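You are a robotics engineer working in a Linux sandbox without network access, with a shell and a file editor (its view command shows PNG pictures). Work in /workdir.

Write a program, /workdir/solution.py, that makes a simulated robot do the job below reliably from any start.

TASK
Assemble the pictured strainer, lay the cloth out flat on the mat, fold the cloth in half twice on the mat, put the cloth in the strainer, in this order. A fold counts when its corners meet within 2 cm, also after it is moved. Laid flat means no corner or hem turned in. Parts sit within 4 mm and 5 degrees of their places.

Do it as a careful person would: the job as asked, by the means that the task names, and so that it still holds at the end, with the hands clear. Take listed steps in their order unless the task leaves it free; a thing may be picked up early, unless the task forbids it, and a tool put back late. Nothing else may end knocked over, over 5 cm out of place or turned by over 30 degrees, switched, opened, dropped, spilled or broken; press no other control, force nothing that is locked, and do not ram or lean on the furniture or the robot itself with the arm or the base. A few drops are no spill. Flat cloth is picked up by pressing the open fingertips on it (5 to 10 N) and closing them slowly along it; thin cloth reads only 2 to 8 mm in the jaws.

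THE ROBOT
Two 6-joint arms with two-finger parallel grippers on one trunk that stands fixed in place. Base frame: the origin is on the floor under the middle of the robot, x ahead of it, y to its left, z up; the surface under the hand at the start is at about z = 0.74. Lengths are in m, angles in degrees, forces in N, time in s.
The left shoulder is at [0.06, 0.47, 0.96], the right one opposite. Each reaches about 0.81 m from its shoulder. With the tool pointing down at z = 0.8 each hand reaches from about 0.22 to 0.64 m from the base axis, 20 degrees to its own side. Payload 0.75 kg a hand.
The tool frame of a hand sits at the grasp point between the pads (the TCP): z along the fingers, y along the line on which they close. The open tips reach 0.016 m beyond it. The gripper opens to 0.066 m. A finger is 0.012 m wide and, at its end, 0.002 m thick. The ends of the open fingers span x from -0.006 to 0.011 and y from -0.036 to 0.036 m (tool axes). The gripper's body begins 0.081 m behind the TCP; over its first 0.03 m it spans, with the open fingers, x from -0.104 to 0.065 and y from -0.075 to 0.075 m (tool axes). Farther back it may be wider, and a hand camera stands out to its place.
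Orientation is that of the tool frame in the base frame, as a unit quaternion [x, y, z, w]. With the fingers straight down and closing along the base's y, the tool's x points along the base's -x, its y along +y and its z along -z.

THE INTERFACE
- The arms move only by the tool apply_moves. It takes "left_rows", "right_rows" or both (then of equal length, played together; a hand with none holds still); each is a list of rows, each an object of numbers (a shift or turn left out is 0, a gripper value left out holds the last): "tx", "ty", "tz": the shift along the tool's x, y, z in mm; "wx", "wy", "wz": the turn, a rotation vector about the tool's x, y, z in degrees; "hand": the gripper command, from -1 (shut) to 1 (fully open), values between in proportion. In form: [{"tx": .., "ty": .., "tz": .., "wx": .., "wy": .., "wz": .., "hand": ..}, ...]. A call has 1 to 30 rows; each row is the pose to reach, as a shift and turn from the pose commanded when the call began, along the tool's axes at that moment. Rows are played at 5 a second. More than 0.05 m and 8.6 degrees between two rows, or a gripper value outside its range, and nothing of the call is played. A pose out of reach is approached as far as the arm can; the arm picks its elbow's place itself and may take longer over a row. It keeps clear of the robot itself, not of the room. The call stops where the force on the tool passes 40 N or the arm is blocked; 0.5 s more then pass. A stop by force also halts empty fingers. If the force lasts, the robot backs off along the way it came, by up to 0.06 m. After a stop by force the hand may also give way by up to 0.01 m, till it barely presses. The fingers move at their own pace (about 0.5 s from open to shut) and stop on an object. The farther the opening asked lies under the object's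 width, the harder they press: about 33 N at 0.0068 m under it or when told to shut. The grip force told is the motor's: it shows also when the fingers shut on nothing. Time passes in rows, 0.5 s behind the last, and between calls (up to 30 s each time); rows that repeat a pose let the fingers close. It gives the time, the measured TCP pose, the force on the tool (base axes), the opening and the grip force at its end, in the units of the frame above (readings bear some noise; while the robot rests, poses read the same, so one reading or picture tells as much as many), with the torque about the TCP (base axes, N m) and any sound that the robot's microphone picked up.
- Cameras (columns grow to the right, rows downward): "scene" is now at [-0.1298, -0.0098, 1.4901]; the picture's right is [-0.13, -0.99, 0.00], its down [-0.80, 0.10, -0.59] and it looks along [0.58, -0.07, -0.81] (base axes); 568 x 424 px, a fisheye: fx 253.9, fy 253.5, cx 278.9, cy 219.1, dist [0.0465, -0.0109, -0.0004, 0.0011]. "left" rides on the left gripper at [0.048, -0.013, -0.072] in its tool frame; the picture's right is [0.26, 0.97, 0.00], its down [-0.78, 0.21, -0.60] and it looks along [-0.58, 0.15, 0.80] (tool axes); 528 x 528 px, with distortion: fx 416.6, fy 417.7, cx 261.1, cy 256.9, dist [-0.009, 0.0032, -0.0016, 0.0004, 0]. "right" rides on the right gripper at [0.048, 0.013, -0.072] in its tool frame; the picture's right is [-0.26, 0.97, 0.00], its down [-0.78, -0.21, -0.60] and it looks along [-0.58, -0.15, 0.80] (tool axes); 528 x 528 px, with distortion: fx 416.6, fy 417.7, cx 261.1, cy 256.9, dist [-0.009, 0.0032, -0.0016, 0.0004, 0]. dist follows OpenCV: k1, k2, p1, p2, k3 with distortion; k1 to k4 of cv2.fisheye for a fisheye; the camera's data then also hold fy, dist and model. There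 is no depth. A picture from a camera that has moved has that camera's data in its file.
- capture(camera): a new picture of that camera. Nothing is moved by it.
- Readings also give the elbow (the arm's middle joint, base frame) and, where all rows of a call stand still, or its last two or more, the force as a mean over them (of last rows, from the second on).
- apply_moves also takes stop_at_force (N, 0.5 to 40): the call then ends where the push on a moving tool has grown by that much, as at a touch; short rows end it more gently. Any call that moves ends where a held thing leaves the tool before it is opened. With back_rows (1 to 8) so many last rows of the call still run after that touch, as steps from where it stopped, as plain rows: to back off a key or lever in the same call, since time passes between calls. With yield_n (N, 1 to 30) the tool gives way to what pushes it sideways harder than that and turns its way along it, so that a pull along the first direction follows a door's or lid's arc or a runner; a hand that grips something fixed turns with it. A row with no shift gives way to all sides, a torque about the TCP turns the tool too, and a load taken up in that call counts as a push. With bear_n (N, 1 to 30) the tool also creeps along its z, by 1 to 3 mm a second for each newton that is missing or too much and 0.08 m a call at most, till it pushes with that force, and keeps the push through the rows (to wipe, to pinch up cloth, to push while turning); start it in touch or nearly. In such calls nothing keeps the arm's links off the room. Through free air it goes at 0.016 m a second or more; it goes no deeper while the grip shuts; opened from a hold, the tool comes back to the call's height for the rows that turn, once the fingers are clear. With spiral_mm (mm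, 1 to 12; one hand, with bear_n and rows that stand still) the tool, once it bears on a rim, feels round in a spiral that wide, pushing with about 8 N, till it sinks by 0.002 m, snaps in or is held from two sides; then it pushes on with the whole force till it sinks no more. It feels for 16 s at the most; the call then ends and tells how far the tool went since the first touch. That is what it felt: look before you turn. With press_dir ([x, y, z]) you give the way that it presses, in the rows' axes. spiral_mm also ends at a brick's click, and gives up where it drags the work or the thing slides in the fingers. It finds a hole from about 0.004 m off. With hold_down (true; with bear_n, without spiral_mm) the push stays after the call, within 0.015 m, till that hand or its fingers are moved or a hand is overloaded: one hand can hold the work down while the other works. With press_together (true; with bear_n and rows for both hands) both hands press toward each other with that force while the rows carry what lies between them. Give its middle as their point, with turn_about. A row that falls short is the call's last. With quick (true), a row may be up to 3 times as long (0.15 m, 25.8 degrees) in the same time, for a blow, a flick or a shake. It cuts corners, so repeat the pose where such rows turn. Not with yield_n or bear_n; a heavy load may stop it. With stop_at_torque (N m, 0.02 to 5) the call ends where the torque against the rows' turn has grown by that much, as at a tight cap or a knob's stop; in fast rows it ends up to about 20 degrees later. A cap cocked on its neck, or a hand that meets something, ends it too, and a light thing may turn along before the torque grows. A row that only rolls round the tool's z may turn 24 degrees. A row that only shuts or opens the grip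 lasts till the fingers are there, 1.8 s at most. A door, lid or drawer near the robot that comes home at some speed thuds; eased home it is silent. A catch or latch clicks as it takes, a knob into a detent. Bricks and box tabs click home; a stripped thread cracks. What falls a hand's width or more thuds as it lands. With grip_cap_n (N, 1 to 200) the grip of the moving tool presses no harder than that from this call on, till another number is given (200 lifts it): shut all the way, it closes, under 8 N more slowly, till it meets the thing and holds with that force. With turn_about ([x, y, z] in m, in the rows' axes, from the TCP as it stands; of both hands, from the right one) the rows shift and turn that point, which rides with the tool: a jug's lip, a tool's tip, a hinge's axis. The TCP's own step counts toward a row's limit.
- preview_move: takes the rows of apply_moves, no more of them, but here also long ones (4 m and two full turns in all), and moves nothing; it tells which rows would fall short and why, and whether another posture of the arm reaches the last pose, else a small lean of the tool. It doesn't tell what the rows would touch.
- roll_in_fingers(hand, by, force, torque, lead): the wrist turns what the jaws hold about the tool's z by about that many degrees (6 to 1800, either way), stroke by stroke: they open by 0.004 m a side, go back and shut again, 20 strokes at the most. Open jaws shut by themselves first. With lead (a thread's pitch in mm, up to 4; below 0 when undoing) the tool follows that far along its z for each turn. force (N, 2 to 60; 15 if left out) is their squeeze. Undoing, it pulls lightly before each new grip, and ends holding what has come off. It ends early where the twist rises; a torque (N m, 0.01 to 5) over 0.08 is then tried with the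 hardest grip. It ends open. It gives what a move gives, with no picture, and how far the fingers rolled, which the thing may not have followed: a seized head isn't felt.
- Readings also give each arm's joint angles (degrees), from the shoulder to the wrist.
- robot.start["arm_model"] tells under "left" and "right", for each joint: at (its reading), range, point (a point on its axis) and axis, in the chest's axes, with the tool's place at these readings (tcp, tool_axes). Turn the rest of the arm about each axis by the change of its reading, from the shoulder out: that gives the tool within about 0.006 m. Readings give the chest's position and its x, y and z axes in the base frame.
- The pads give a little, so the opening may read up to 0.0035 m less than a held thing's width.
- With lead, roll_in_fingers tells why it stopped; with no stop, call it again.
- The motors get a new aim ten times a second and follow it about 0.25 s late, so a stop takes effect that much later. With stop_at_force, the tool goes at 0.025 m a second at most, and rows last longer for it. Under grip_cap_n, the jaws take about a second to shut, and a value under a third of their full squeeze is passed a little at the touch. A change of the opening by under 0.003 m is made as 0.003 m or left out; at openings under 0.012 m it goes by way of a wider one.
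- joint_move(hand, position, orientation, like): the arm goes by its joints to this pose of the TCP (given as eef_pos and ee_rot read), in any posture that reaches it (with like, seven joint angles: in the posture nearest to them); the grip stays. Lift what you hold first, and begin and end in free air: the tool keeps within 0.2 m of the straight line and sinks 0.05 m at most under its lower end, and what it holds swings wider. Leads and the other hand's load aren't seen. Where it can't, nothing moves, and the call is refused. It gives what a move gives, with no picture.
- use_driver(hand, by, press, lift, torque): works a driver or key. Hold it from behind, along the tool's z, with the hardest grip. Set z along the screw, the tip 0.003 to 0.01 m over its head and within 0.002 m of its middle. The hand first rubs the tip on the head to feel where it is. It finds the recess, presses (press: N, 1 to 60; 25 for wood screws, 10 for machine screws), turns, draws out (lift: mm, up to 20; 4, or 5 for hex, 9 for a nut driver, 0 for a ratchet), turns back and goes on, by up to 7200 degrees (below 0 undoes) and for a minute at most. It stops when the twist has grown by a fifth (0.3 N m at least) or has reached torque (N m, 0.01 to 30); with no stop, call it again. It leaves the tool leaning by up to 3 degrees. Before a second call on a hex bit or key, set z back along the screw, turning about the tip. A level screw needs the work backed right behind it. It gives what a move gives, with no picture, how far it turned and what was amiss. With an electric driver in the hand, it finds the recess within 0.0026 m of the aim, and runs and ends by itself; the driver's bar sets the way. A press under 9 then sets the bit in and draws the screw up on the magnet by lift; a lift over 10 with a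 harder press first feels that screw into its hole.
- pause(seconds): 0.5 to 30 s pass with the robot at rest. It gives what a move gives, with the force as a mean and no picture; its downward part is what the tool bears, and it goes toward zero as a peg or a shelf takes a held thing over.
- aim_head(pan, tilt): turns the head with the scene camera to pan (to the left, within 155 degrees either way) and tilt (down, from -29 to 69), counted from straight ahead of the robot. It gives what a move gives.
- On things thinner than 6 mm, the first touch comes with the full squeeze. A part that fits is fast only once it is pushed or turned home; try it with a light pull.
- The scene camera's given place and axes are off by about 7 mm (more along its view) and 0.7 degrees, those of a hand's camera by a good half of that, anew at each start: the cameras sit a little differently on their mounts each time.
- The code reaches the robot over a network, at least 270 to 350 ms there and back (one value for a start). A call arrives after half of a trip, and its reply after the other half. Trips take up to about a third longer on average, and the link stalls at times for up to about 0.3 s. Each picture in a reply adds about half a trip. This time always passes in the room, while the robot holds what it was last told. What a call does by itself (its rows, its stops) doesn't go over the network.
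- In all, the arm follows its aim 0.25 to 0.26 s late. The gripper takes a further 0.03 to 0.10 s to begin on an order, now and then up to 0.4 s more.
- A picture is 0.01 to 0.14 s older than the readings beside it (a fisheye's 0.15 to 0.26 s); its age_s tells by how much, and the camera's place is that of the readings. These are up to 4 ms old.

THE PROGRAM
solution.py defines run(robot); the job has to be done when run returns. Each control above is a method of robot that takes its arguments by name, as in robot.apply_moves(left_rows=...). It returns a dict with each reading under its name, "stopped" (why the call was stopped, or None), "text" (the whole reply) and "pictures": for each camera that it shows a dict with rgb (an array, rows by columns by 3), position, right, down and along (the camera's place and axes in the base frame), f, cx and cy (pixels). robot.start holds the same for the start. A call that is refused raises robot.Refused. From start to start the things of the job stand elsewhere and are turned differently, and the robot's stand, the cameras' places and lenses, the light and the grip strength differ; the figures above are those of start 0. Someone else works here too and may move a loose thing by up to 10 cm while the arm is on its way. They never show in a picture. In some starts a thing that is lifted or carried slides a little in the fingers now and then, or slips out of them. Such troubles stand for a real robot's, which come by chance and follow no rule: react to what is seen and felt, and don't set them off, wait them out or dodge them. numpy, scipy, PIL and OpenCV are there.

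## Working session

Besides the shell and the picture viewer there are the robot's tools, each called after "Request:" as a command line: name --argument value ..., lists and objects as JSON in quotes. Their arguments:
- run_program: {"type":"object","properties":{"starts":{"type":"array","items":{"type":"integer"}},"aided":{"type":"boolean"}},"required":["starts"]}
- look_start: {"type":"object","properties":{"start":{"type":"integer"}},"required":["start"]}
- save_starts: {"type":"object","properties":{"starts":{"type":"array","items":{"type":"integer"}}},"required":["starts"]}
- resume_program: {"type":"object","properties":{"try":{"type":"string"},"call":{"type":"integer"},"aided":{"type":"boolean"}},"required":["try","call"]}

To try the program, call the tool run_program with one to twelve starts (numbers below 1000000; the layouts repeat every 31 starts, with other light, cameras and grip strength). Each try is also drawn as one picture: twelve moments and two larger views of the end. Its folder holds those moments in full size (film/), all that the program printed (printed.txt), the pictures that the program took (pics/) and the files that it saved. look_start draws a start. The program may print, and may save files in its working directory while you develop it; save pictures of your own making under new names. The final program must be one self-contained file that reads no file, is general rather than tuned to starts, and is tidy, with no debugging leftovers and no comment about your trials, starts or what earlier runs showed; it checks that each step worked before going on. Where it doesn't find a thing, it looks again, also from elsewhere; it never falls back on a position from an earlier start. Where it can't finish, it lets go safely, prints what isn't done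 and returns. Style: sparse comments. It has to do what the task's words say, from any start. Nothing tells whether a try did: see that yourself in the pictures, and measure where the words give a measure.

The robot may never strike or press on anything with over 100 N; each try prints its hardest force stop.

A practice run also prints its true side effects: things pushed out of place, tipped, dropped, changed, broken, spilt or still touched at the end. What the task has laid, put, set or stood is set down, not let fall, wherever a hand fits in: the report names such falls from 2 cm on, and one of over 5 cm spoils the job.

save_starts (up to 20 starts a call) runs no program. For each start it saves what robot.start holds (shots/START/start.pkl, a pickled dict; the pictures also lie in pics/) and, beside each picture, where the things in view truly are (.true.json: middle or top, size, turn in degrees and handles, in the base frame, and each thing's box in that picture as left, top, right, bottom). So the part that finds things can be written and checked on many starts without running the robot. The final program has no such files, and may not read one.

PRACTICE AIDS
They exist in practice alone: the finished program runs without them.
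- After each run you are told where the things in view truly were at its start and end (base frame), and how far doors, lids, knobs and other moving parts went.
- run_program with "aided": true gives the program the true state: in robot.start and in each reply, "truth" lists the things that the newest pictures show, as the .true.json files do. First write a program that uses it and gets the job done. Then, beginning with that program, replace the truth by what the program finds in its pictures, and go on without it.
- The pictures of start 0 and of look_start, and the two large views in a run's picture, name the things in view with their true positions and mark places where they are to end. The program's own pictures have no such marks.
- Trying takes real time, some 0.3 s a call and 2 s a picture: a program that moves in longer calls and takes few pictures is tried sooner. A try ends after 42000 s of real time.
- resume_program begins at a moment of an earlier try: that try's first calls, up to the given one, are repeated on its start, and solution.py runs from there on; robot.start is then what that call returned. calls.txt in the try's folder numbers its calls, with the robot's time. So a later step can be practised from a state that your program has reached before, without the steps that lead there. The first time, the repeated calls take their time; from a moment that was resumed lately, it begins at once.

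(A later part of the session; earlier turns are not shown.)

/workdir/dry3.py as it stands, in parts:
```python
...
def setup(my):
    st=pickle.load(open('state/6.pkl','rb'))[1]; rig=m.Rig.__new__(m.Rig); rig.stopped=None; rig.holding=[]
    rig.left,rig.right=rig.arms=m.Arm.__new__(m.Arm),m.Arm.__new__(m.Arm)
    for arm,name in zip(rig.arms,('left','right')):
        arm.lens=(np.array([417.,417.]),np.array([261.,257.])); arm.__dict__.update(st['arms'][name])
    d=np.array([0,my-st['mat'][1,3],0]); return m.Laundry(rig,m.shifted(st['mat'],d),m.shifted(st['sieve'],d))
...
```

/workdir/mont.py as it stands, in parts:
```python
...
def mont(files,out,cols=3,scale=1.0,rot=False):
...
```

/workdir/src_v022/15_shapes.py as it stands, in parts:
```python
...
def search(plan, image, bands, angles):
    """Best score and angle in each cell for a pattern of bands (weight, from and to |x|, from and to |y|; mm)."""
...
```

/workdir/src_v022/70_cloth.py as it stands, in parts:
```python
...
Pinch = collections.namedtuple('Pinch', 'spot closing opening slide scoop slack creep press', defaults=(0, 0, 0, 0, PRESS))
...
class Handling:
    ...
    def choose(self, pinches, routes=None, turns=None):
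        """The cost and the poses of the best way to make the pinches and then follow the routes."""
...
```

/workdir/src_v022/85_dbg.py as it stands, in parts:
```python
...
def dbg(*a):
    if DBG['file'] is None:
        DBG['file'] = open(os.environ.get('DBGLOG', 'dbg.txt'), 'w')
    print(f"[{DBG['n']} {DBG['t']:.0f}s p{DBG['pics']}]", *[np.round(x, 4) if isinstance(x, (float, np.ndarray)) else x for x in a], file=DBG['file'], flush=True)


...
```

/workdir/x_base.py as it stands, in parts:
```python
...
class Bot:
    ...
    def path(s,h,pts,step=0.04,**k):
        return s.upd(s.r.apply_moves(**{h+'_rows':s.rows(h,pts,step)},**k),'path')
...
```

```bash
cd /workdir && cat sumr.py && python3 sumr.py 023 | cut -c1-230
```

```text
"""sumr.py RUN [starts]: one line per cloth step"""
import sys,glob,re
import numpy as np
def detail(x):
    if float(x.split()[2])<0.75: return ''
    c=np.array(eval(re.search(r'(\[\[.*?\]\])',x)[1]),float); c=c[np.argsort((np.degrees(np.arctan2(*(c-c.mean(0))[:,1::-1].T))-90)%360)]
    n=np.linalg.norm; return ' [z %s sides %s shear %.1f]'%(' '.join('%d'%z for z in c[:,2]),' '.join('%d'%s for s in n(c-np.roll(c,-1,0),axis=1)),np.degrees((n(c[0]-c[2])-n(c[1]-c[3]))/382))
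run=sys.argv[1]
ds=[f'runs/{run}_start{s}' for s in sys.argv[2:]] or sorted(glob.glob(f'runs/{run}_start*'),key=lambda d:int(d.split('start')[1]))
for d in ds:
    L=open(d+'/dbg.txt').read().split('\n'); line=''
    print('==',d)
    for l in L:
        m=re.match(r'\[(\d+) (\d+)s p(\d+)\] (.*)',l)
        if not m: continue
        n,t,p,x=m.groups(); w=x.split()
        if w[0]=='STATE':
            if line: print(line)
            line=f"{n}/p{p} open {w[2]}"+detail(x)
        elif w[0]=='CORNER': line+=f" C{w[1][0]} off{w[-2]}"
        elif w[0]=='HEM': line+=f" H{w[1]}R{w[2]}"
        elif w[0]=='chosen': line+=' '+w[1]+'-'+w[2]
        elif w[0]=='hem': line+=' (%s %s %s)'%(w[1][:4],w[2][:3],re.search(r'\[(\d+, \d+)\]',x)[1])
        elif w[0]=='pinched': line+=' P'+'/'.join(str(round(float(v)*1000,1)) for v in re.findall(r"', ([\d.e-]+),",x))
        elif w[0]=='kite': line+=f" kite{w[2]}"
        elif w[0]=='tip': line+=' tip'+re.search(r'off (\d+) ([\d.]{3,4})',x)[0][3:]
        elif w[0]=='stretched': line+=f' str{w[1][:5]}>{w[2][:5]}'
        elif w[0]=='STEP': line+=' '+w[2][0]
        elif w[0]=='STOPPED': line+=' STOP:'+('arm' if 'other arm' in x else 'slip' if 'left the tool' in x else x[8:60])
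        elif w[0] in('TROUBLE','NO'): line+=' !'+x[8:40]
        elif w[0] in('FLAT','FOLD1','FOLD2','STOWED','MOVED'): print(line); line=f'{n}/p{p} '+(x[:14] if w[0]=='FLAT' else re.sub(r'(most \d+).*',r'\1',x))
    print(line)
== runs/023_start0
22/p4 open 0.27 Cl off5 P2.1 kite0.51 tip 77 0.29 P2.1 str0.0>0.312 T
58/p9 open 0.52 Cl off5 P0.0 P2.1 kite0.48 tip 89 0.23 P7.8 str0.0>0.264 T
105/p14 open 0.44 H0Rback (4.87 6.1 3, 1) far-away P0.0/1.8 P0.0 P1.8 T
136/p16 open 0.84 [z 1 5 1 1 sides 210 257 263 131 shear 0.8] H0Rlow (3.01 7.7 2, 6) (3.01 inf 6, 2) near-away P1.6/1.6 T
160/p20 open 0.96 [z 9 1 12 2 sides 272 273 257 274 shear -0.3]
160/p20 FLAT open 0.96 P2.1/2.1
180/p25 FOLD1 open 0.5 gaps [([0, 3, -10], 8), ([-1, -2, -5], 1)] most 274 P3.1
199/p29 FOLD2 open 0.26 gaps [([-6, 1, 15], 17), ([-22, -18, 23], 24)] most 36 P6.2
217/p33 MOVED open 0.23 gaps [([3, 18, 0], 1), ([-11, 13, 2], 3)] most 31
217/p33 open 0.23
== runs/023_start1
20/p4 open 0.31 Cl off3 P2.2 kite0.38 tip 10 0.25 kite0.37 tip 86 0.28 P2.2 str0.0>0.300 T
62/p10 open 0.51 H0Rlow (5.86 inf 9, 0) (5.98 6.5 0, 8) far-away P2.2/1.9 T
81/p12 open 0.97 [z 2 14 5 2 sides 269 262 273 265 shear 3.5]
81/p12 FLAT open 0.97 P2.2/2.2
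102/p17 FOLD1 open 0.5 gaps [([-8, -22, -17], 1), ([-14, -15, 9], 13)] most 290 P3.3
121/p21 FOLD2 open 0.27 gaps [([-6, -11, 9], 10), ([11, 24, 20], 22)] most 33 P4.4 P4.8 P4.8
152/p25 MOVED open 0.25 gaps [([9, 19, 13], 18), ([5, -18, 3], 5)] most 32
152/p25 open 0.25 Cl off154 P3.3 kite0.16 kite0.18 kite0.16 F
185/p32 open 0.16
== runs/023_start2
20/p4 open 0.27 Cl off3 P2.2 kite0.42 tip 17 0.22 P1.8 str0.0>0.252 T
56/p7 open 0.6 H1Rplain (6.36 7.0 3, 1) far-away STOP:slip P12.6/8.3 F
72/p9 open 0.6 H1Rback (6.75 7.0 6, 0) far-away P0.4/2.2 P0.4 P0.0 F
97/p11 open 0.59 Cl off1 P1.4 kite0.41 tip 38 0.23 P2.2 str0.0>0.277 T
135/p16 open 0.5 H1Rlow (5.85 2.8 5, 1) far-away P1.8/2.5 T
154/p18 open 0.96 [z 1 1 8 21 sides 274 271 268 258 shear 0.8]
154/p18 FLAT open 0.96 P2.2/2.2
175/p23 FOLD1 open 0.5 gaps [([1, -2, -6], 1), ([0, 2, -2], 1)] most 276 P7.6
197/p29 FOLD2 open 0.25 gaps [([-6, -177, 2], 3), ([27, 1, 10], 14)] most 177 !the hands do not reach across th
200/p31 MOVED open 0.25 gaps [([-6, -177, 2], 3), ([27, 1, 10], 14)] most 177
200/p31 open 0.25 Cl off84 P2.2 kite0.34 tip 23 0.24 kite0.33 tip 20 0.17 tip 24 0.20 kite0.32 tip 23 0.22 tip 23 0.21 P1.8 str0.0>0.268 T
247/p36 open 0.58
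== runs/023_start3
23/p4 open 0.29 Cl off72 P3.2 kite0.33 tip 17 0.24 STOP:slip P1.5 F
53/p9 open 0.33 Cl off88 P0.0 P0.0 F
71/p11 open 0.33 Cl off83 P2.9 kite0.36 tip 17 0.23 P0.0 P0.0 F
100/p14 open 0.37 H1Rback (6.98 10. 28, 2) near-toward P2.7/1.9 str0.0>0.290 T
126/p16 open 0.31 Cl off2 P2.4 kite0.4 tip 50 0.21 P1.9 str0.0>0.238 T
161/p19 open 0.8 [z 7 4 4 2 sides 212 176 217 235 shear 23.2] H1Rlow (6.38 4.6 45, 2) (6.47 4.6 45, 2) far-away P2.4/2.2 T
180/p21 open 0.95 [z 1 1 3 1 sides 255 254 270 267 shear 3.2]
180/p21 FLAT open 0.95 P2.4/1.9
201/p26 FOLD1 open 0.49 gaps [([14, -7, -1], 22), ([-6, -28, 10], 13)] most 274 P2.7 P3.6
227/p30 FOLD2 open 0.26 gaps [([16, -7, 23], 27), ([6, 39, 8], 10)] most 40 P4.2 P3.9 P4.3
259/p34 MOVED open 0.24 gaps [([12, 38, 15], 18), ([0, -1, 7], 11)] most 42
259/p34 open 0.24
== runs/023_start4
20/p4 open 0.28 Cl off4 P0.0 P2.0 kite0.48 tip 57 0.27 P2.2 str0.0>0.299 T
64/p9 open 0.45 H1Rlow (6.62 2.3 3, 2) far-away P7.6/2.1 T
84/p11 open 0.89 [z 1 1 1 9 sides 276 266 264 234 shear -5.6] H0Rplain (3.01 4.4 0, 1) near-away P2.2/2.2 T
103/p13 open 0.97 [z 3 14 9 15 sides 273 257 268 257 shear 5.2]
103/p13 FLAT open 0.97 P2.2/2.2
123/p18 FOLD1 open 0.51 gaps [([7, -24, -16], 1), ([-10, -21, -5], 1)] most 295 P2.9 P3.4
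149/p22 FOLD2 open 0.27 gaps [([5, 6, 9], 10), ([-5, 28, 8], 20)] most 45 P4.1 P4.3 P4.5
184/p28 MOVED open 0.25 gaps [([-22, 13, 15], 19), ([29, 3, 4], 5)] most 40
184/p28 open 0.25 Cl off144 P7.4 kite0.25 kite0.26 kite0.24 F
220/p35 open 0.25
== runs/023_start5
24/p4 open 0.22 Cl off4 P7.0 kite0.42 tip 16 0.17 tip 17 0.19 kite0.31 tip 32 0.24 kite0.28 tip 16 0.23 P2.2 str0.0>0.242 T
68/p9 open 0.46 H0Rplain (4.43 7.2 0, 6) (4.72 7.9 0, 47) far-away P0.0/5.8 P2.2 str0.0>0.228 T
101/p11 open 0.94 [z 4 17 3 1 sides 267 251 265 264 shear 0.1] H0Rback (4.31 inf 1, 3) (4.31 8.2 3, 1) (5.11 2.8 3, 21) far-away P1.9/1.9 T
122/p13 open 0.97 [z 4 17 1 1 sides 269 249 263 262 shear 1.6] H0Rlow (5.02 6.7 1, 9) (5.33 inf 1, 3) (5.33 9.2 3, 1) near-toward P2.2/2.2 T
139/p15 open 0.96 [z 2 6 1 2 sides 270 265 274 257 shear 0.4]
139/p15 FLAT open 0.96 P2.2/2.2
159/p20 FOLD1 open 0.52 gaps [([0, -3, -3], 7), ([0, -5, -1], 12)] most 277 P8.6
178/p24 FOLD2 open 0.27 gaps [([6, 15, 21], 23), ([-6, 27, 16], 17)] most 34 P4.5 P4.5 P4.5
207/p28 MOVED open 0.26 gaps [([-29, 19, 12], 14), ([-22, 16, 9], 10)] most 36
207/p28 open 0.26
== runs/023_start6
22/p4 open 0.23 Cl off1 P2.4 kite0.42 tip 89 0.22 P2.3 str0.0>0.245 T
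53/p7 open 0.46 H0Rback (5.86 1.6 3, 2) far-away P2.3/1.9 T
73/p9 open 0.97 [z 1 0 1 6 sides 268 270 259 271 shear -3.5]
73/p9 FLAT open 0.97 P2.1/2.2
93/p14 FOLD1 open 0.52 gaps [([2, 10, 5], 8), ([13, 17, 4], 7)] most 280 P5.0
111/p18 FOLD2 open 0.27 gaps [([-8, -1, 11], 12), ([-10, 25, 9], 10)] most 28 P7.4
128/p22 MOVED open 0.24 gaps [([2, 2, 2], 4), ([-5, 0, 2], 3)] most 11
128/p22 open 0.24 Cl off117 P2.4 kite0.34 tip 92 0.17 kite0.32 tip 22 0.20 kite0.37 tip 20 0.20 P2.2 str0.0>0.239 T
175/p27 open 0.47 Cl off95 P2.7 kite0.4 tip 45 0.22 P2.0 str0.0>0.240 T
207/p30 open 0.6
== runs/023_start7
22/p4 open 0.25 Cl off2 P2.8 kite0.38 tip 59 0.22 P10.9 str0.0>0.243 T
58/p9 open 0.35 Cl off8 P3.1 kite0.27 kite0.31 tip 22 0.20 kite0.28 tip 20 0.20 P0.0 P2.4 str0.0>0.218 T
114/p16 open 0.47 H0Rlow (6.91 1.7 2, 4) far-away P2.1/2.4 str0.0>0.245 T
143/p20 open 0.97 [z 1 3 1 19 sides 275 262 260 265 shear 2.4]
143/p20 FLAT open 0.97 P2.1/6.3
163/p25 FOLD1 open 0.51 gaps [([4, -7, -2], 7), ([-1, -5, -1], 1)] most 280 P8.7
182/p29 FOLD2 open 0.25 gaps [([-18, -37, 0], 1), ([-79, -81, 16], 17)] most 141 P7.9
200/p33 MOVED open 0.25 gaps [([56, 2, 0], 1), ([2, 10, -10], 1)] most 56
200/p33 open 0.25
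== runs/023_start8
21/p4 open 0.35 Cl off1 P2.2 kite0.38 tip 59 0.26 kite0.43 tip 15 0.20 P1.9 str0.0>0.225 T
59/p8 open 0.83 [z 14 1 4 3 sides 224 256 173 269 shear 6.9] H1Rplain (6.03 5.7 54, 2) far-away P7.3/2.2 str0.0>0.208 T
83/p10 open 0.82 [z 11 1 2 3 sides 211 259 162 268 shear 3.8] H1Rback (3.38 inf 10, 2) (3.38 9.9 2, 10) near-away P2.2/1.9 T
108/p14 open 0.99 [z 1 1 9 14 sides 276 278 254 268 shear 0.2]
108/p14 FLAT open 0.99 P2.7/2.2
129/p19 FOLD1 open 0.52 gaps [([-2, 4, 0], 1), ([-1, 0, -3], 1)] most 275 P8.4
147/p23 FOLD2 open 0.27 gaps [([-57, -76, 10], 11), ([80, -51, -6], 1)] most 139 P8.1
166/p27 MOVED open 0.27 gaps [([-26, 104, 0], 1), ([5, 5, 15], 27)] most 107
166/p27 open 0.27 Cl off119 P0.0 P0.0 F
185/p29 open 0.28
== runs/023_start9
21/p4 open 0.27 Cl off2 P2.1 kite0.38 tip 41 0.24 kite0.38 tip 77 0.26 P2.1 str0.0>0.286 T
62/p10 open 0.46 Cl off5 P2.1 kite0.43 tip 67 0.30 P2.4 str0.0>0.327 T
98/p15 open 0.54 H1Rback (4.43 6.3 13, 0) far-away P2.7/0.0 P2.7 T
126/p19 open 0.93 [z 1 16 1 4 sides 255 243 255 255 shear 9.2] H1Rlow (6.09 inf 0, 17) (6.09 9.0 17, 0) (6.81 1.9 17, 2) far-away P1.8/2.1 T
150/p23 open 0.95 [z 1 16 2 5 sides 257 245 252 260 shear 9.0] H0Rplain (5.71 inf 0, 16) (5.71 12. 16, 0) (6.56 1.7 16, 10) far-away P2.4/1.8 T
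173/p27 open 0.96 [z 1 16 1 13 sides 256 248 260 265 shear 8.0] H0Rback (4.91 inf 0, 13) (4.91 11. 13, 0) (6.39 1.7 13, 9) far-away P1.8/1.8 T
196/p31 open 0.96 [z 1 16 1 11 sides 256 249 266 269 shear 6.5]
```

```bash
cd /workdir && cat sp.py | head -40; cat mont.py; for s in 2 7 8; do grep -A22 "FOLD1" runs/023_start$s/dbg.txt | cut -c1-260 | head -16; echo; done
```

```text
"""sp.py cols scale half RUN:p,p ... : plan views of the sights that end with these pictures, true corners marked with their height"""
import sv,sys,cv2,numpy as np
from mont import mont
m=sv.m; ims=[]; half=float(sys.argv[3])
for spec in sys.argv[4:]:
    run,idx=spec.split(':'); mat,get,S=sv.load(run)
    for p in map(int,idx.split(',')):
        i,vs,centre,c=[s for s in S if s[0]<=p][-1]
        views=[get(j) for j in vs]
        plan=m.Plan(m.at((c.max(0)+c.min(0))/2,m.MAT_TOP),half,half,0.0007); im=np.ascontiguousarray(sv.mosaic(views,plan)[::-1,::-1])
        for k,q in enumerate(c):
            u=tuple(plan.shape[0]-1-int(x) for x in np.round(plan.cell(q))[::-1])
            cv2.circle(im,u,3,(255,0,0),-1); cv2.putText(im,str(int(1000*(q[2]-m.MAT_TOP))),tuple(np.add(u,4)),0,0.7,(255,0,0),2)
        cv2.putText(im,f'{run[4:].replace("start","s")} p{i}',(4,20),0,0.7,(0,0,255),2); ims.append(im)
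mont(ims,'/workdir/v/a.png',int(sys.argv[1]),float(sys.argv[2]))
import sys,cv2,numpy as np,os
def mont(files,out,cols=3,scale=1.0,rot=False):
    ims=[]
    for f in files:
        im=cv2.imread(f) if isinstance(f,str) else f
        if rot: im=cv2.rotate(im,cv2.ROTATE_180)
        if scale!=1: im=cv2.resize(im,None,fx=scale,fy=scale,interpolation=cv2.INTER_CUBIC if scale>1 else cv2.INTER_AREA)
        im=np.ascontiguousarray(im)
        if isinstance(f,str): cv2.putText(im,os.path.basename(f)[:-4],(4,14),0,0.5,(0,0,255),1)
        ims.append(im)
    H=max(i.shape[0] for i in ims);W=max(i.shape[1] for i in ims)
    rows=-(-len(ims)//cols)
    o=np.zeros((rows*H,cols*W,3),np.uint8)
    for k,i in enumerate(ims):
        o[k//cols*H:k//cols*H+i.shape[0],k%cols*W:k%cols*W+i.shape[1]]=i
    cv2.imwrite(out,o)
if __name__=='__main__':
    a=sys.argv[1:]
    rot='-r' in a
    a=[x for x in a if x!='-r']
    mont(a[3:],a[0],int(a[1]),float(a[2]),rot)
[175 350s p23] FOLD1 open 0.5 gaps [([1, -2, -6], 1), ([0, 2, -2], 1)] most 276 [[321, -163, 1], [320, -161, 7], [319, 112, 3], [319, 114, 1]]
[175 350s p23] shape True 0.5388 [275. 142. 276. 139.] 0.0091
[175 350s p23] fold plan 1.6645 [('left', array([0.3868, 0.0217]), -1)] 90.0
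[181 363s p23] pressed [('left', array([-0.3, -0.7,  1.9, -0.2,  0. , -0.3]), [-0.2, 0.4, 13.5], array([-1., -0.,  0.]), 0)]
[182 366s p23] pinched [('left', 0.0076, array([-0.6,  1.4,  2.1]))] [60]
[182 366s p23] gathered open 0.43 gaps [([11, -246, 1], 2), ([17, -224, 3], 6)] most 246 [[330, -147, 2], [331, -138, 6], [314, 86, 3], [319, 99, 1]]
[186 374s p24] lifted open 0.14 gaps [([-32, -159, -5], -3), ([39, -8, 11], 28)] most 165 [[380, -203, -3], [372, -196, 28], [332, -188, 17], [412, -43, 2]]
[186 374s p24] [2.5, 65.9] [array([ 0.3855, -0.1246,  0.8954])]
[188 378s p25] laid open 0.23 gaps [([-5, -177, 2], 3), ([27, 1, 10], 14)] most 177 [[402, -200, 3], [356, -129, 14], [329, -130, 4], [407, -23, 1]]
[188 378s p25] [('left', 28, array([ 0.5, -0.6,  3.3]))] [2.9, 65.9]
[189 380s p25] opened open 0.24 gaps [([-7, -177, 2], 3), ([27, 1, 10], 14)] most 177 [[400, -200, 3], [356, -132, 14], [329, -133, 4], [408, -23, 1]]
[197 391s p29] FOLD2 open 0.25 gaps [([-6, -177, 2], 3), ([27, 1, 10], 14)] most 177 [[402, -200, 3], [356, -131, 14], [329, -132, 4], [408, -23, 1]]
[197 391s p29] shape True 0.2707 [221. 129. 184. 123.] 0.0761
[197 391s p29] stow [ 0.3877 -0.0169  0.744 ]
[197 391s p29] TROUBLE the hands do not reach across the cloth
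[200 395s p31] MOVED open 0.25 gaps [([-6, -177, 2], 3), ([27, 1, 10], 14)] most 177 [[402, -200, 3], [356, -131, 14], [329, -132, 4], [408, -23, 1]]

[163 363s p25] FOLD1 open 0.51 gaps [([4, -7, -2], 7), ([-1, -5, -1], 1)] most 280 [[312, 166, 2], [309, -107, 9], [313, -114, 7], [311, 161, 1]]
[163 363s p25] shape True 0.5397 [280. 140. 275. 138.] 0.0164
[163 363s p25] fold plan 1.8004 [('left', array([ 0.3795, -0.0343]), 0)] 90.0
[170 378s p25] pressed [('left', array([-0.9, -1.2,  0.9, -0. ,  0.1,  0.2]), [-1.6, 2.7, 10.6], array([-1.,  0.,  0.]), 0)]
[171 381s p25] pinched [('left', 0.0087, array([-3.6,  1.9,  1.7]))] [60]
[171 381s p25] gathered open 0.44 gaps [([10, -241, 5], 7), ([6, -232, 7], 8)] most 241 [[306, 140, 2], [313, -92, 8], [316, -101, 7], [307, 140, 1]]
[175 388s p26] lifted open 0.14 gaps [([-15, -21, -6], 13), ([-57, -115, 32], 33)] most 139 [[347, -77, 19], [351, -97, 33], [332, -98, 13], [408, 18, 1]]
[175 388s p26] [8.7, 65.8] [array([ 0.3801, -0.1393,  0.9018])]
[177 393s p27] laid open 0.24 gaps [([-18, -37, 0], 1), ([-79, -82, 15], 16)] most 140 [[339, -35, 1], [337, -50, 16], [321, -72, 1], [416, 32, 1]]
[177 393s p27] [('left', 28, array([-0.5, -3.6,  2.9]))] [8.7, 65.8]
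[178 395s p27] opened open 0.25 gaps [([-18, -37, 0], 1), ([-79, -81, 16], 17)] most 141 [[339, -35, 1], [336, -47, 17], [321, -72, 1], [415, 34, 1]]
[182 402s p29] FOLD2 open 0.25 gaps [([-18, -37, 0], 1), ([-79, -81, 16], 17)] most 141 [[339, -35, 1], [336, -47, 17], [321, -72, 1], [415, 34, 1]]
[182 402s p29] shape True 0.2612 [178. 175. 131.  92.] 0.0164
[182 402s p29] stow [ 0.3799 -0.03    0.744 ]
[182 402s p29] fold plan 2.0524 [('right', array([ 0.3476, -0.1063]), -15)] -135.0
[188 416s p29] pressed [('right', array([ 2.3,  1.4,  4. ,  0. , -0.7,  0.4]), [-1.6, -1.9, 17.3], array([-0.9,  0.5,  0. ]), 0)]

[129 290s p19] FOLD1 open 0.52 gaps [([-2, 4, 0], 1), ([-1, 0, -3], 1)] most 275 [[312, 162, 1], [304, -108, 1], [306, -112, 1], [313, 162, 4]]
[129 290s p19] shape True 0.5298 [279. 139. 278. 137.] 0.0054
[129 290s p19] fold plan 1.835 [('left', array([ 0.375 , -0.0303]), 0)] 90.0
[135 304s p19] pressed [('left', array([ 0.9, -1.3,  1.8, -0.3, -0.6,  0. ]), [2.8, -3.2, 13.6], array([-1.,  0.,  0.]), 0)]
[136 307s p19] pinched [('left', 0.0084, array([-0. ,  0.4,  2.1]))] [60]
[136 307s p19] gathered open 0.44 gaps [([-9, -236, 0], 1), ([-12, -231, -6], 1)] most 236 [[312, 148, 1], [302, -86, 1], [304, -88, 1], [313, 146, 7]]
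[140 314s p20] lifted open 0.17 gaps [([-40, -109, 27], 28), ([73, -70, -10], 1)] most 176 [[385, 14, 1], [424, -158, 1], [344, -95, 28], [352, -88, 11]]
[140 314s p20] [8.4, 65.9] [array([ 0.38  , -0.1375,  0.8958])]
[142 319s p21] laid open 0.26 gaps [([-57, -77, 12], 13), ([80, -53, -7], 1)] most 141 [[390, 23, 1], [418, -116, 1], [333, -54, 13], [338, -63, 8]]
[142 319s p21] [('left', 28, array([ 0.2, -1.5,  0.5]))] [8.4, 65.9]
[143 320s p21] opened open 0.26 gaps [([-57, -78, 11], 12), ([80, -51, -6], 1)] most 139 [[390, 24, 1], [418, -113, 1], [333, -54, 12], [338, -62, 7]]
[147 327s p23] FOLD2 open 0.27 gaps [([-57, -76, 10], 11), ([80, -51, -6], 1)] most 139 [[390, 24, 1], [418, -113, 1], [333, -52, 11], [338, -62, 7]]
[147 327s p23] shape True 0.3068 [179. 150. 189. 107.] 0.0275
[147 327s p23] stow [ 0.3798 -0.03    0.744 ]
[147 327s p23] fold plan 1.973 [('right', array([ 0.3671, -0.1043]), -20)] -135.0
[154 342s p23] pressed [('right', array([ 2. ,  2.5,  6.1,  0.8, -0.5,  0. ]), [-2.1, -1.1, 20.1], array([-0.9,  0.4,  0. ]), 0)]
```

```bash
cd /workdir && python3 - <<'EOF'
import cv2,glob
from mont import mont
ims=[]
for s,ps in ((2,(23,24)),(7,(25,26)),(8,(19,20)),(5,(20,21)),(6,(14,15)),(0,(25,26))):
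    fs=sorted(glob.glob(f'runs/023_start{s}/pics/*.png'))
    sc=[f for f in fs if 'scene' in f and int(f.split('/')[-1][:3])>=ps[0]][0]
    im=cv2.imread(sc)[130:300,170:400]; im=cv2.resize(im,None,fx=2.2,fy=2.2,interpolation=cv2.INTER_CUBIC); cv2.putText(im,f's{s} '+sc[-13:-4],(4,20),0,0.7,(0,0,255),2); ims.append(im)
mont(ims,'v/a.png',3,1)
EOF
python3 - <<'EOF'
import os; os.chdir('/workdir'); os.system('cp v/a.png v/b.png; python3 sp.py 5 0.62 0.17 023_start0:29 023_start1:21 023_start2:29 023_start3:30 023_start4:22 023_start5:24 023_start6:18 023_start7:29 023_start8:23 023_start6:22')
EOF
```

```text
(no output)
```

View /workdir/v/b.png

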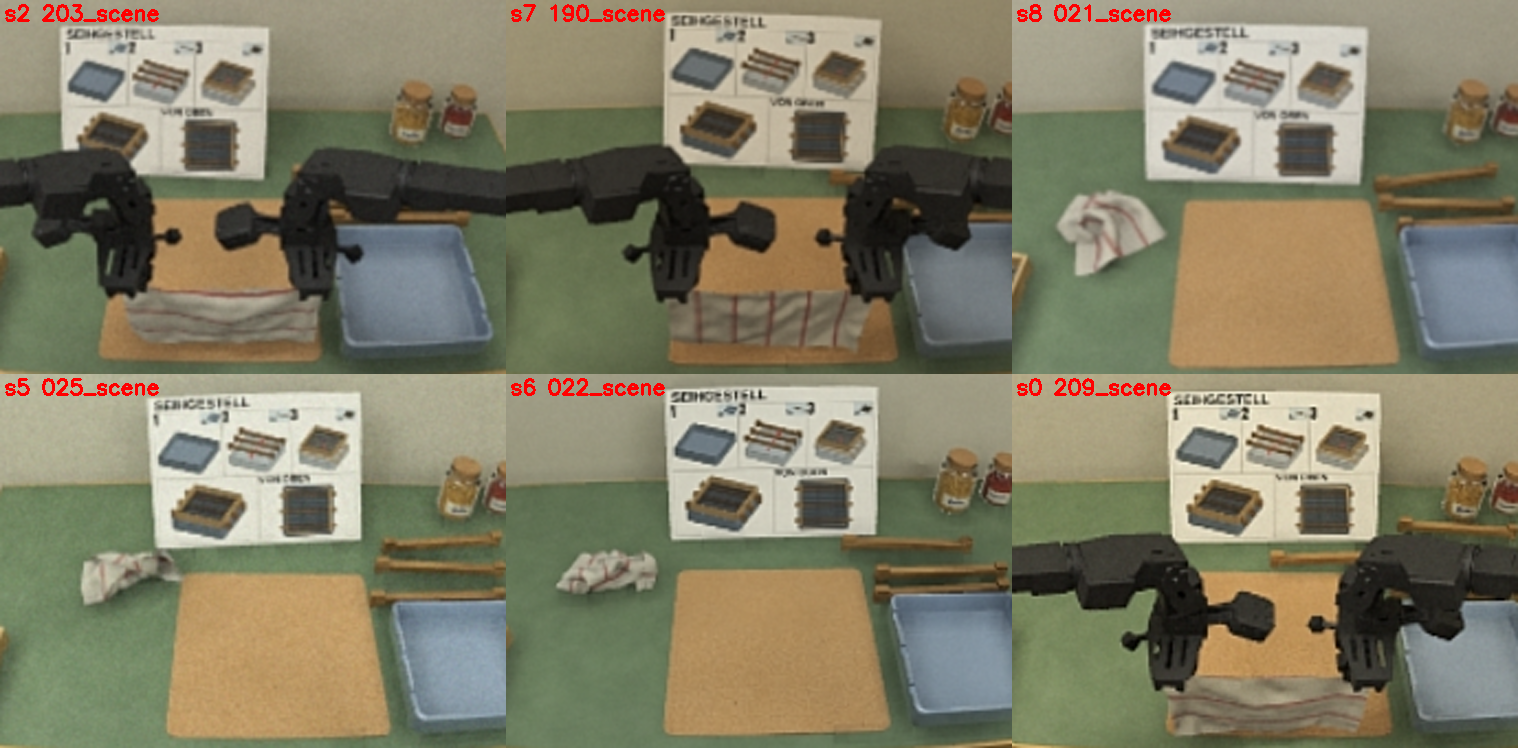

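View /workdir/v/a.png

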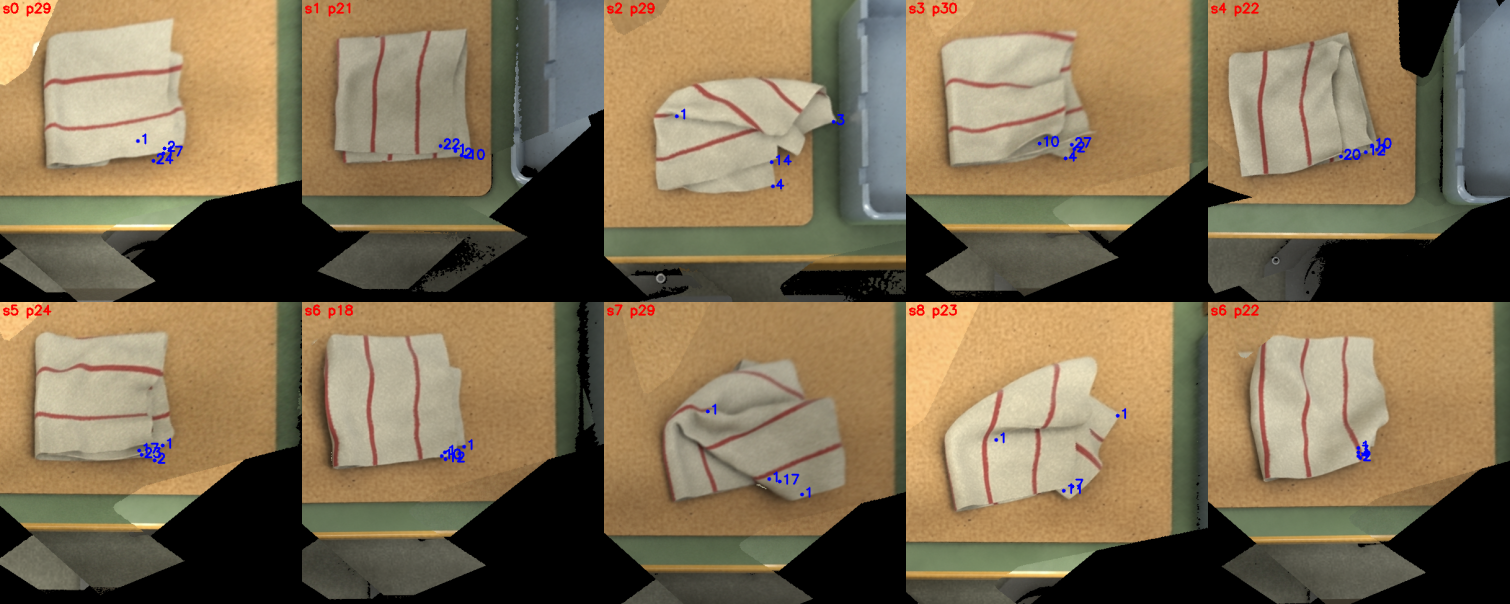

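```bash
cd /workdir && ls runs | sed 's/_start.*//' | uniq -c | tr '\n' ' '; echo; grep -l -i "fold" runs/*/dbg.txt | sed 's/_start.*//' | uniq -c; grep -h -i -E "FOLD2|FOLD1|folded" runs/01*/dbg.txt runs/020*/dbg.txt | cut -c1-170 | head -50
```

```text
      1 002       1 003       4 004       3 005       2 006       4 007      12 008      12 009       1 010       1 011       1 012       1 013       1 014       1 015       1 016      12 017      12 018      12 019      12 020      10 021       1 022      10 023 
      3 runs/009
      1 runs/010
      1 runs/011
      1 runs/012
      1 runs/013
      1 runs/014
      1 runs/015
      1 runs/016
      2 runs/018
      6 runs/019
      1 runs/020
      5 runs/021
      1 runs/022
      9 runs/023
[26 553s p6] folded once open 0.5 top 0.765 [[452, 165, 6], [413, 166, 3], [433, -99, 11], [428, -108, 5]] sides [ 39 267  12 274]
[26 526s p6] folded once open 0.49 top 0.77 [[434, 105, 1], [403, 100, 2], [426, -176, 5], [415, -168, 10]] sides [ 31 277  14 274]
    q, pairs = corner_fold1(h, quad_show(sight, mat), 0.03, {L: 0.003, R: 0.003}, {L: 40, R: 0}, {L: (0.03, 0.015), R: (0.035, 0.008)})
  File "solution.py", line 1654, in corner_fold1
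[27 547s p10] folded once open 0.51 [([14.2, -13.8, 18.0], 20), ([-14.1, 9.8, 1.0], -1)] [[307, 199, 2], [321, 185, 20], [254, -65, -1], [268, -75, -2]]
[28 521s p10] folded once open 0.55 [([9.9, -21.1, 6.0], 7), ([202.0, -5.4, 5.0], 8)] [[364, 177, 7], [354, 198, 1], [255, -63, 3], [457, -68, 8]]
[26 548s p10] folded once open 0.6 [([223.8, -154.4, 0.0], 1), ([16.0, -1.8, 18.0], 19)] [[302, 173, 1], [526, 19, 1], [298, -106, 19], [282, -104, 1]]
[27 522s p10] folded once open 0.63 [([24.0, -2.2, 10.0], 14), ([213.9, 135.5, 7.0], 10)] [[303, 102, 14], [279, 104, 4], [298, -172, 3], [512, -36, 10]]
[398 712s p86] FOLD1 open 0.5 gaps [([-19, -8, 5], 7), ([1, 9, 12], 13)] most 271 [[282, 140, 7], [301, 148, 2], [276, -122, 1], [277, -113, 13]]
[416 780s p77] FOLD1 open 0.51 gaps [([15, 14, 7], 8), ([-7, 23, 10], 11)] most 284 [[319, 148, 8], [304, 134, 1], [302, -136, 1], [296, -113, 11]]
[619 1200s p107] FOLD1 open 0.49 gaps [([-9, -12, 8], 9), ([11, -1, 17], 18)] most 267 [[297, 141, 9], [306, 153, 1], [270, -112, 1], [282, -113, 18]]
[640 1239s p111] FOLD2 open 0.24 gaps [([126, 123, 6], 7), ([114, 124, -6], 7), ([17, 42, 25], 26), ([5, 43, 13], 26)] most 176 [[293, -82, 26], [402, -1, 7], [276, -124,
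[568 1113s p109] FOLD1 open 0.51 gaps [([15, 28, -2], 8), ([-3, 34, -23], 1)] most 286 [[442, 119, 1], [451, -139, 8], [436, -167, 10], [445, 85, 24]]
[589 1165s p114] FOLD2 open 0.25 gaps [([11, 16, 10], 11), ([-7, -4, 30], 37)] most 44 [[448, 115, 11], [449, 84, 7], [437, 99, 1], [442, 80, 37]]
[599 954s p106] FOLD1 open 0.93 gaps [([-263, -15, 4], 5), ([-237, -15, 1], 4)] most 373 [[536, 128, 3], [299, 113, 4], [297, -159, 5], [560, -144, 1]]
[673 1136s p119] FOLD1 open 0.51 gaps [([25, -11, -14], 1), ([-3, -4, -8], 3)] most 278 [[459, 101, 1], [434, 112, 15], [417, -162, 11], [414, -166, 3]]
[696 1203s p124] FOLD2 open 0.29 gaps [([49, -3, 13], 14), ([74, -25, 1], 2)] most 81 [[471, -31, 2], [441, -16, 14], [392, -13, 1], [397, -6, 1]]
[425 839s p85] FOLD1 open 0.52 gaps [([-3, -13, 12], 21), ([-18, -12, 6], 7)] most 271 [[301, -148, 7], [303, 110, 21], [306, 123, 9], [319, -136, 1]]
[437 864s p87] FOLD2 open 0.52 gaps [([-6, -271, -2], 7), ([15, -246, -20], 1)] most 271 [[301, -148, 7], [303, 110, 21], [306, 123, 9], [319, -136, 1]]
[377 684s p74] FOLD1 open 0.5 gaps [([11, -28, -24], 3), ([4, -6, -9], 14)] most 274 [[441, -155, 3], [436, 113, 14], [432, 119, 23], [430, -127, 27]]
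[400 735s p81] FOLD2 open 0.27 gaps [([17, 34, 18], 19), ([5, 0, 10], 12)] most 42 [[448, -43, 2], [453, -43, 12], [450, -33, 19], [433, -67, 1]]
[656 1176s p120] FOLD1 open 0.49 gaps [([3, -5, -9], 4), ([-6, 2, -7], 1)] most 276 [[449, 110, 8], [443, 112, 1], [446, -164, 4], [442, -159, 13]]
[677 1234s p125] FOLD2 open 0.26 gaps [([-5, 11, 0], 2), ([0, 26, 6], 7)] most 26 [[452, 82, 7], [454, 77, 2], [459, 66, 2], [452, 56, 1]]
[508 751s p99] FOLD1 open 0.51 gaps [([-5, 5, 2], 3), ([-5, 4, 6], 8)] most 281 [[310, 114, 1], [305, -162, 2], [300, -158, 8], [305, 119, 3]]
[521 778s p101] FOLD2 open 0.51 gaps [([-6, -276, 1], 2), ([-6, -277, 5], 8)] most 281 [[310, 114, 1], [305, -162, 2], [300, -158, 8], [305, 119, 3]]
[332 754s p64] FOLD1 open 0.98 gaps [] most 385 [[233, 147, 6], [227, -121, 6], [496, -136, 1], [496, 123, 15]]
[338 775s p68] FOLD1 open 0.98 gaps [] most 385 [[233, 147, 6], [227, -121, 6], [496, -136, 1], [496, 123, 15]]
[365 825s p72] FOLD1 open 0.97 gaps [([-263, 21, -1], 0), ([-262, 32, -10], 5)] most 383 [[233, 147, 5], [224, -120, 0], [487, -141, 1], [496, 115, 15]]
[371 844s p76] FOLD1 open 0.97 gaps [] most 383 [[233, 147, 5], [224, -120, 0], [487, -141, 1], [496, 115, 15]]
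[401 898s p80] FOLD1 open 0.95 gaps [([-254, 32, -22], -21), ([-259, 43, -10], 5)] most 382 [[234, 150, 5], [219, -117, -21], [473, -149, 1], [494, 107, 15]]
```

```bash
cd /workdir && python3 sumr.py 021 | grep -E "==|FOLD|MOVED|FLAT" | cut -c1-160; ls exp; sed -n 1,60p exp/e5.py | cut -c1-200
```

```text
== runs/021_start0
== runs/021_start1
== runs/021_start2
== runs/021_start3
== runs/021_start4
119/p16 FLAT open 0.96 P2.0/2.2
138/p21 FOLD1 open 0.53 gaps [([29, -18, -5], 1), ([-2, -22, 0], 2)] most 293 P3.4
157/p25 FOLD2 open 0.25 gaps [([-5, -24, 18], 21), ([-4, 5, 8], 13)] most 30 P4.5 P4.6 P4.8
188/p29 MOVED open 0.21 gaps [([33, 56, -2], 1), ([-1, 15, -13], 7)] most 65
== runs/021_start5
84/p10 FLAT open 0.96 P2.6/2.2
104/p15 FOLD1 open 0.49 gaps [([-58, -5, -6], 1), ([-29, -3, 0], 1)] most 276 P3.8
122/p19 FOLD2 open 0.25 gaps [([-9, 11, 29], 30), ([12, 27, 7], 8)] most 43 P5.1
140/p23 MOVED open 0.23 gaps [([-44, 58, 13], 16), ([-42, 8, -10], 10)] most 88 P8.3
159/p27 MOVED open 0.23 gaps [([5, 9, -1], 3), ([18, -22, -25], 1)] most 55
== runs/021_start6
120/p16 FLAT open 0.98 P2.4/2.1
140/p21 FOLD1 open 0.49 gaps [([0, -1, -5], 1), ([-4, 0, -1], 2)] most 274 P7.4/6.8
163/p26 FOLD2 open 0.24 gaps [([-2, 31, 11], 13), ([4, 53, 13], 14)] most 54 P4.6 P5.1
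189/p30 MOVED open 0.21 gaps [([11, 49, 21], 22), ([43, 8, 20], 21)] most 54
== runs/021_start7
77/p11 FLAT open 0.98 P2.1/2.2
96/p16 FOLD1 open 0.52 gaps [([-1, 8, -2], 1), ([-5, 9, -3], 2)] most 279 P8.0
114/p20 FOLD2 open 0.25 gaps [([-53, 86, 0], 1), ([50, 91, -1], 3)] most 190 P3.7 P6.3
140/p24 MOVED open 0.26 gaps [([-38, 90, -3], 1), ([24, 85, 0], 1)] most 97 P6.9
158/p28 MOVED open 0.26 gaps [([-17, 88, -13], 1), ([-56, 92, 0], 1)] most 127
== runs/021_start8
== runs/021_start9
67/p11 FLAT open 0.95 P2.1/2.1
87/p16 FOLD1 open 0.52 gaps [([-2, 2, -1], 2), ([-3, 2, -1], 1)] most 274 P9.0/3.6
110/p21 FOLD2 open 0.24 gaps [([8, 62, 0], 1), ([1, 67, 0], 1)] most 74 P7.5
128/p25 MOVED open 0.22 gaps [([9, 79, 0], 1), ([3, 69, -1], 2)] most 79 P7.2
146/p29 MOVED open 0.2 gaps [([5, -9, 0], 1), ([36, -51, 0], 1)] most 84
common.py
e1.py
e2.py
e3.py
e4.py
e5.py
e6.py
e7.py
r1.py
r2.py
r3.py
r4.py


def cloth_trials(robot, rig, mat, sieve, s, limit=1250):
    work = Laundry(rig, mat, sieve)
    sight = None
    DBG.update(limit=limit, hems=s)

    def attempt(step, *a):
        try:
            done = step(sight, *a)
        except Failed as e:
            dbg('TROUBLE', e); done = False
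        if rig.holding:
            work.put_down()
        return done

    def report(tag, done, radius, centre=None):
        sight = work.find(work.folded if centre is None else centre, radius if done else 0.19)
        q, sides, stray = sight.rectangle()
        dbg_cloth(tag, work, DBG['pairs'] or []); dbg('shape', done, sight.area, np.round(sides * 1000), stray)
        return sight

    for t in range(6):
        k = s + 5 * t
        VARIANT.update(way=(180, 180, 0)[k % 3], opening=(0.04, 0.05)[k // 3 % 2], release=(0, 2, 0, 1, 3)[k % 5],
                       two=(0, 1, 0, 2)[k % 4], two_opening=(0.05, 0.066, 0.04)[k // 4 % 3], two_press=(10, 6, 15, 10, 4)[k % 5], two_release=(0, 2, 1)[k // 2 % 3])
        sight = work.spread(sight)
        dbg_cloth('FLAT', work); dbg('VARIANT', s, t, VARIANT)
        done = attempt(work.fold_once)
        sight = report('FOLD1', done, 0.17)
        if done and sight.area < 0.62:
            done = attempt(work.fold_again)
            sight = report('FOLD2', done, 0.14)
            for n in range(3):
                if not done or sight.area > 0.38:
                    break
                real = n == 2 or (n == 1 and sight.area > 0.32)
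                if real and DBG['t'] < limit - 250:
                    break
                style = (3, 0, 1, 4, 2)[(k + 2 * n) % 5]
                done = attempt(work.stow, style, sieve[:3, 3] + UP * MESH_HEIGHT if real else work.folded)
                if real:
                    sight = work.look(sieve[:3, 3], 0.13)
                    dbg_cloth('STOWED', work, []); dbg('shape', done, sight.area)
                    rig.park()
                    return
                sight = report('MOVED', done, 0.14)


def run(robot):
    rig = Rig(robot)
    mat = calibrate(rig)
    note('cal', mat=mat, cams={a.name: (a.balance, a.fingers) for a in rig.arms} | {'scene': (rig.scene_balance, None)}, true_mat=np.array(truth('mat')[0]['top']))
    try:
        DBG['limit'] = 800
        sieve = assemble(rig, mat)
        note('state', sieve=sieve, mat=mat, scene=(rig.scene_error, rig.scene_balance), arms={a.name: dict(a.__dict__) for a in rig.arms})
        cloth_trials(robot, rig, mat, sieve, which(robot))
    except Overtime:
        dbg('OVERTIME')
```

```bash
cd /workdir && cat > an28.py <<'EOF'
"""an28.py RUN...: how far each corner moves in the pinches of fold 2 and stow"""
import sys,glob,re,numpy as np
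C=lambda x:np.array(eval(re.findall(r'(\[\[[-\d, \[\]]*\]\])',x)[-1]),float)
for run in sys.argv[1:]:
  for d in sorted(glob.glob(f'runs/{run}_start*')):
    last=None; stage=None
    for l in open(d+'/dbg.txt'):
        m=re.match(r'\[(\d+) (\d+)s p(\d+)\] (.*)',l)
        if not m: continue
        x=m[4]; w=x.split()
        if w[0] in('FOLD1','FOLD2','MOVED'):
            if stage: print(d[5:],stage,P,out,'->',re.search(r'most \d+',x)[0],'z',C(x)[:,2].astype(int))
            last=C(x); stage={'FOLD1':'f2','FOLD2':'st','MOVED':'st'}[w[0]]; P=''; out=''
        elif w[0] in('STATE','FLAT'): stage=None
        elif stage and w[0]=='pressed': P+=' F'+'/'.join(re.findall(r', ([\d.]+)\], array',x))
        elif stage and w[0]=='pinched': P+=' P'+'/'.join(str(round(float(v)*1000,1)) for v in re.findall(r"', ([\d.e-]+),",x))+x[x.rindex('['):]
        elif stage and w[0]=='gathered':
            c=C(x); o=np.lexsort((last[:,2],last[:,1]>last[:,1].mean())) if stage=='f2' else np.argsort(last[:,2])
            out=str((c-last)[o,:2].astype(int).tolist())
EOF
python3 an28.py 021 022 023 | cut -c1-200
```

```text
021_start4 f2  F12.3 P3.4[60] [[-2, 13], [-3, 12], [-5, -16], [5, -29]] -> most 30 z [21  5  3 13]
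021_start4 st  F15.2 P4.5[66] F13.0 P4.6[66] F13.1 P4.8[66] [[-10, 10], [2, -5], [-12, -5], [-9, -13]] -> most 65 z [20  3  1  7]
021_start5 f2  F14.5 P3.8[60] [[-2, 11], [-1, 17], [4, -22], [1, -28]] -> most 43 z [30  8  1  1]
021_start5 st  F15.6 P5.1[66] [[2, 5], [6, 1], [-9, -5], [-13, -9]] -> most 88 z [20 16 10  3]
021_start5 st  F16.7 P8.3[66] [[-28, -13], [24, -26], [7, -41], [-7, -53]] -> most 55 z [ 3  1 26  4]
021_start6 f2  F12.5/12.1 P7.4/6.8[60, 60] [[4, 22], [7, 27], [-2, -16], [4, -31]] -> most 54 z [14 13  2  1]
021_start6 st  F16.9 P4.6[66] F13.7 P5.1[66] [[-16, -14], [-16, -14], [-29, -24], [-25, -19]] -> most 54 z [22 21  1  1]
021_start7 f2  F15.1 P8.0[60] [[2, 17], [1, 18], [-2, -16], [-2, -21]] -> most 190 z [1 4 1 3]
021_start7 st  F19.6 P3.7[66] F19.5 P6.3[66] [[-16, -2], [-15, 11], [-20, -13], [17, 13]] -> most 97 z [1 1 1 4]
021_start7 st  F16.4 P6.9[66] [[-27, 0], [0, 3], [17, -15], [13, 20]] -> most 127 z [ 1  1  1 14]
021_start9 f2  F10.1/13.2 P9.0/3.6[60, 60] [[-4, 15], [-3, 18], [-15, -19], [-15, -23]] -> most 74 z [1 1 1 1]
021_start9 st  F17.7 P7.5[66] [[-10, -16], [-12, -15], [-13, -15], [-10, -15]] -> most 79 z [1 2 3 1]
021_start9 st  F17.1 P7.2[66] [[-5, 3], [-10, 0], [-5, -2], [-10, 3]] -> most 84 z [1 1 1 1]
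022_start9 st  F16.9 P6.6[66] [[-23, 18], [-20, 18], [-22, 20], [-23, 18]] -> most 17 z [6 3 4 4]
023_start0 f2  F7.8 P3.1[60] [[1, 16], [1, 17], [1, -15], [-1, -20]] -> most 36 z [24 17  2  1]
023_start0 st  F18.9 P6.2[66] [[6, 9], [19, 25], [20, 26], [21, 11]] -> most 31 z [3 1 1 1]
023_start1 f2  F17.2 P3.3[60] [[0, 19], [2, 21], [-5, -25], [0, -17]] -> most 33 z [ 1 22 10  2]
023_start1 st  F17.1 P4.4[66] F16.7 P4.8[66] F16.5 P4.8[66] [[21, 23], [20, 23], [14, 24], [10, 20]] -> most 32 z [ 5 18  5  2]
023_start2 f2  F13.5 P7.6[60] [[9, 16], [11, 23], [0, -15], [-5, -26]] -> most 177 z [ 3 14  4  1]
023_start2 st   -> most 177 z [ 3 14  4  1]
023_start3 f2  F11.7 P2.7[60] F8.2 P3.6[66] [[9, 16], [2, 15], [-2, -42], [-2, -42]] -> most 40 z [27 10  4  2]
023_start3 st  F16.4 P4.2[66] F15.8 P3.9[66] F16.1 P4.3[66] [[14, 16], [15, 8], [2, 1], [11, 19]] -> most 42 z [11 18  3  4]
023_start4 f2  F14.2 P2.9[60] F11.3 P3.4[66] [[0, 42], [3, 48], [2, -40], [1, -40]] -> most 45 z [ 1 20 10 12]
023_start4 st  F16.5 P4.1[66] F13.1 P4.3[66] F15.3 P4.5[66] [[5, 17], [8, 20], [9, 13], [11, -7]] -> most 40 z [ 1 19  4  5]
023_start5 f2  F13.0 P8.6[60] [[-7, 21], [-7, 20], [-11, -35], [-11, -36]] -> most 34 z [ 2  1 23 17]
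023_start5 st  F16.0 P4.5[66] F15.5 P4.5[66] F13.7 P4.5[66] [[29, 32], [35, 15], [14, 19], [15, 10]] -> most 36 z [ 1  2 10 14]
023_start6 f2  F13.2 P5.0[60] [[-1, 23], [-2, 22], [1, -27], [0, -22]] -> most 28 z [ 1 10 12  1]
023_start6 st  F17.5 P7.4[66] [[-5, 30], [6, 22], [16, 25], [18, 30]] -> most 11 z [1 4 2 3]
023_start7 f2  F10.6 P8.7[60] [[3, 13], [4, 15], [-4, -21], [-6, -26]] -> most 141 z [ 1 17  1  1]
023_start7 st  F17.3 P7.9[66] [[-8, -10], [11, 25], [-13, -25], [3, -2]] -> most 56 z [ 1 11  1  1]
023_start8 f2  F13.6 P8.4[60] [[-2, 22], [-2, 24], [0, -14], [0, -16]] -> most 139 z [ 1  1 11  7]
023_start8 st  F20.1 P8.1[66] [[-9, -17], [-27, -6], [-4, 12], [18, 9]] -> most 107 z [ 1  1 27 12]
```

```bash
cd /workdir && cat > /tmp/t2.py <<'EOF'
import sys; sys.argv=['x']; sys.path.insert(0,'/workdir')
import dry3 as d, numpy as np, time
m=d.m
for my in (-0.05,0,0.05,0.1):
    w=d.setup(my); L,R=w.rig.arms
    for half in (0.052,):
      for cx in (0.375,0.40,0.425,0.45):
        out=[]
        for dy in (-0.03,0,0.03):
          for far in (L,R):
            c=np.array([cx,my+dy,m.MAT_TOP])
            pin={arm:m.Pinch(c+[half if arm is far else -half,0,0],90,0.05) for arm in (L,R)}
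            cost,poses=w.choose(pin)
            out.append('%s%+d:%s'%(far.name[0],dy*100,'%.1f'%cost if poses else '-'))
        print(my,cx,' '.join(out),flush=True)
EOF
python3 /tmp/t2.py
```

```text
-0.05 0.375 l-3:- r-3:2.3 l+0:- r+0:2.3 l+3:- r+3:2.3
-0.05 0.4 l-3:- r-3:2.3 l+0:- r+0:2.3 l+3:- r+3:2.7
-0.05 0.425 l-3:- r-3:2.3 l+0:- r+0:2.3 l+3:- r+3:3.1
-0.05 0.45 l-3:- r-3:- l+0:- r+0:3.0 l+3:- r+3:3.8
0 0.375 l-3:- r-3:2.3 l+0:2.7 r+0:2.7 l+3:2.3 r+3:-
0 0.4 l-3:- r-3:2.3 l+0:- r+0:- l+3:2.3 r+3:-
0 0.425 l-3:- r-3:3.1 l+0:- r+0:- l+3:3.1 r+3:-
0 0.45 l-3:- r-3:3.4 l+0:4.4 r+0:4.4 l+3:3.4 r+3:-
0.05 0.375 l-3:2.3 r-3:- l+0:2.3 r+0:- l+3:2.3 r+3:-
0.05 0.4 l-3:2.7 r-3:- l+0:2.3 r+0:- l+3:2.3 r+3:-
0.05 0.425 l-3:3.1 r-3:- l+0:2.3 r+0:- l+3:2.3 r+3:-
0.05 0.45 l-3:3.8 r-3:- l+0:3.0 r+0:- l+3:- r+3:-
0.1 0.375 l-3:2.3 r-3:- l+0:- r+0:- l+3:- r+3:-
0.1 0.4 l-3:2.3 r-3:- l+0:- r+0:- l+3:- r+3:-
0.1 0.425 l-3:2.3 r-3:- l+0:- r+0:- l+3:- r+3:-
0.1 0.45 l-3:2.6 r-3:- l+0:- r+0:- l+3:- r+3:-
```

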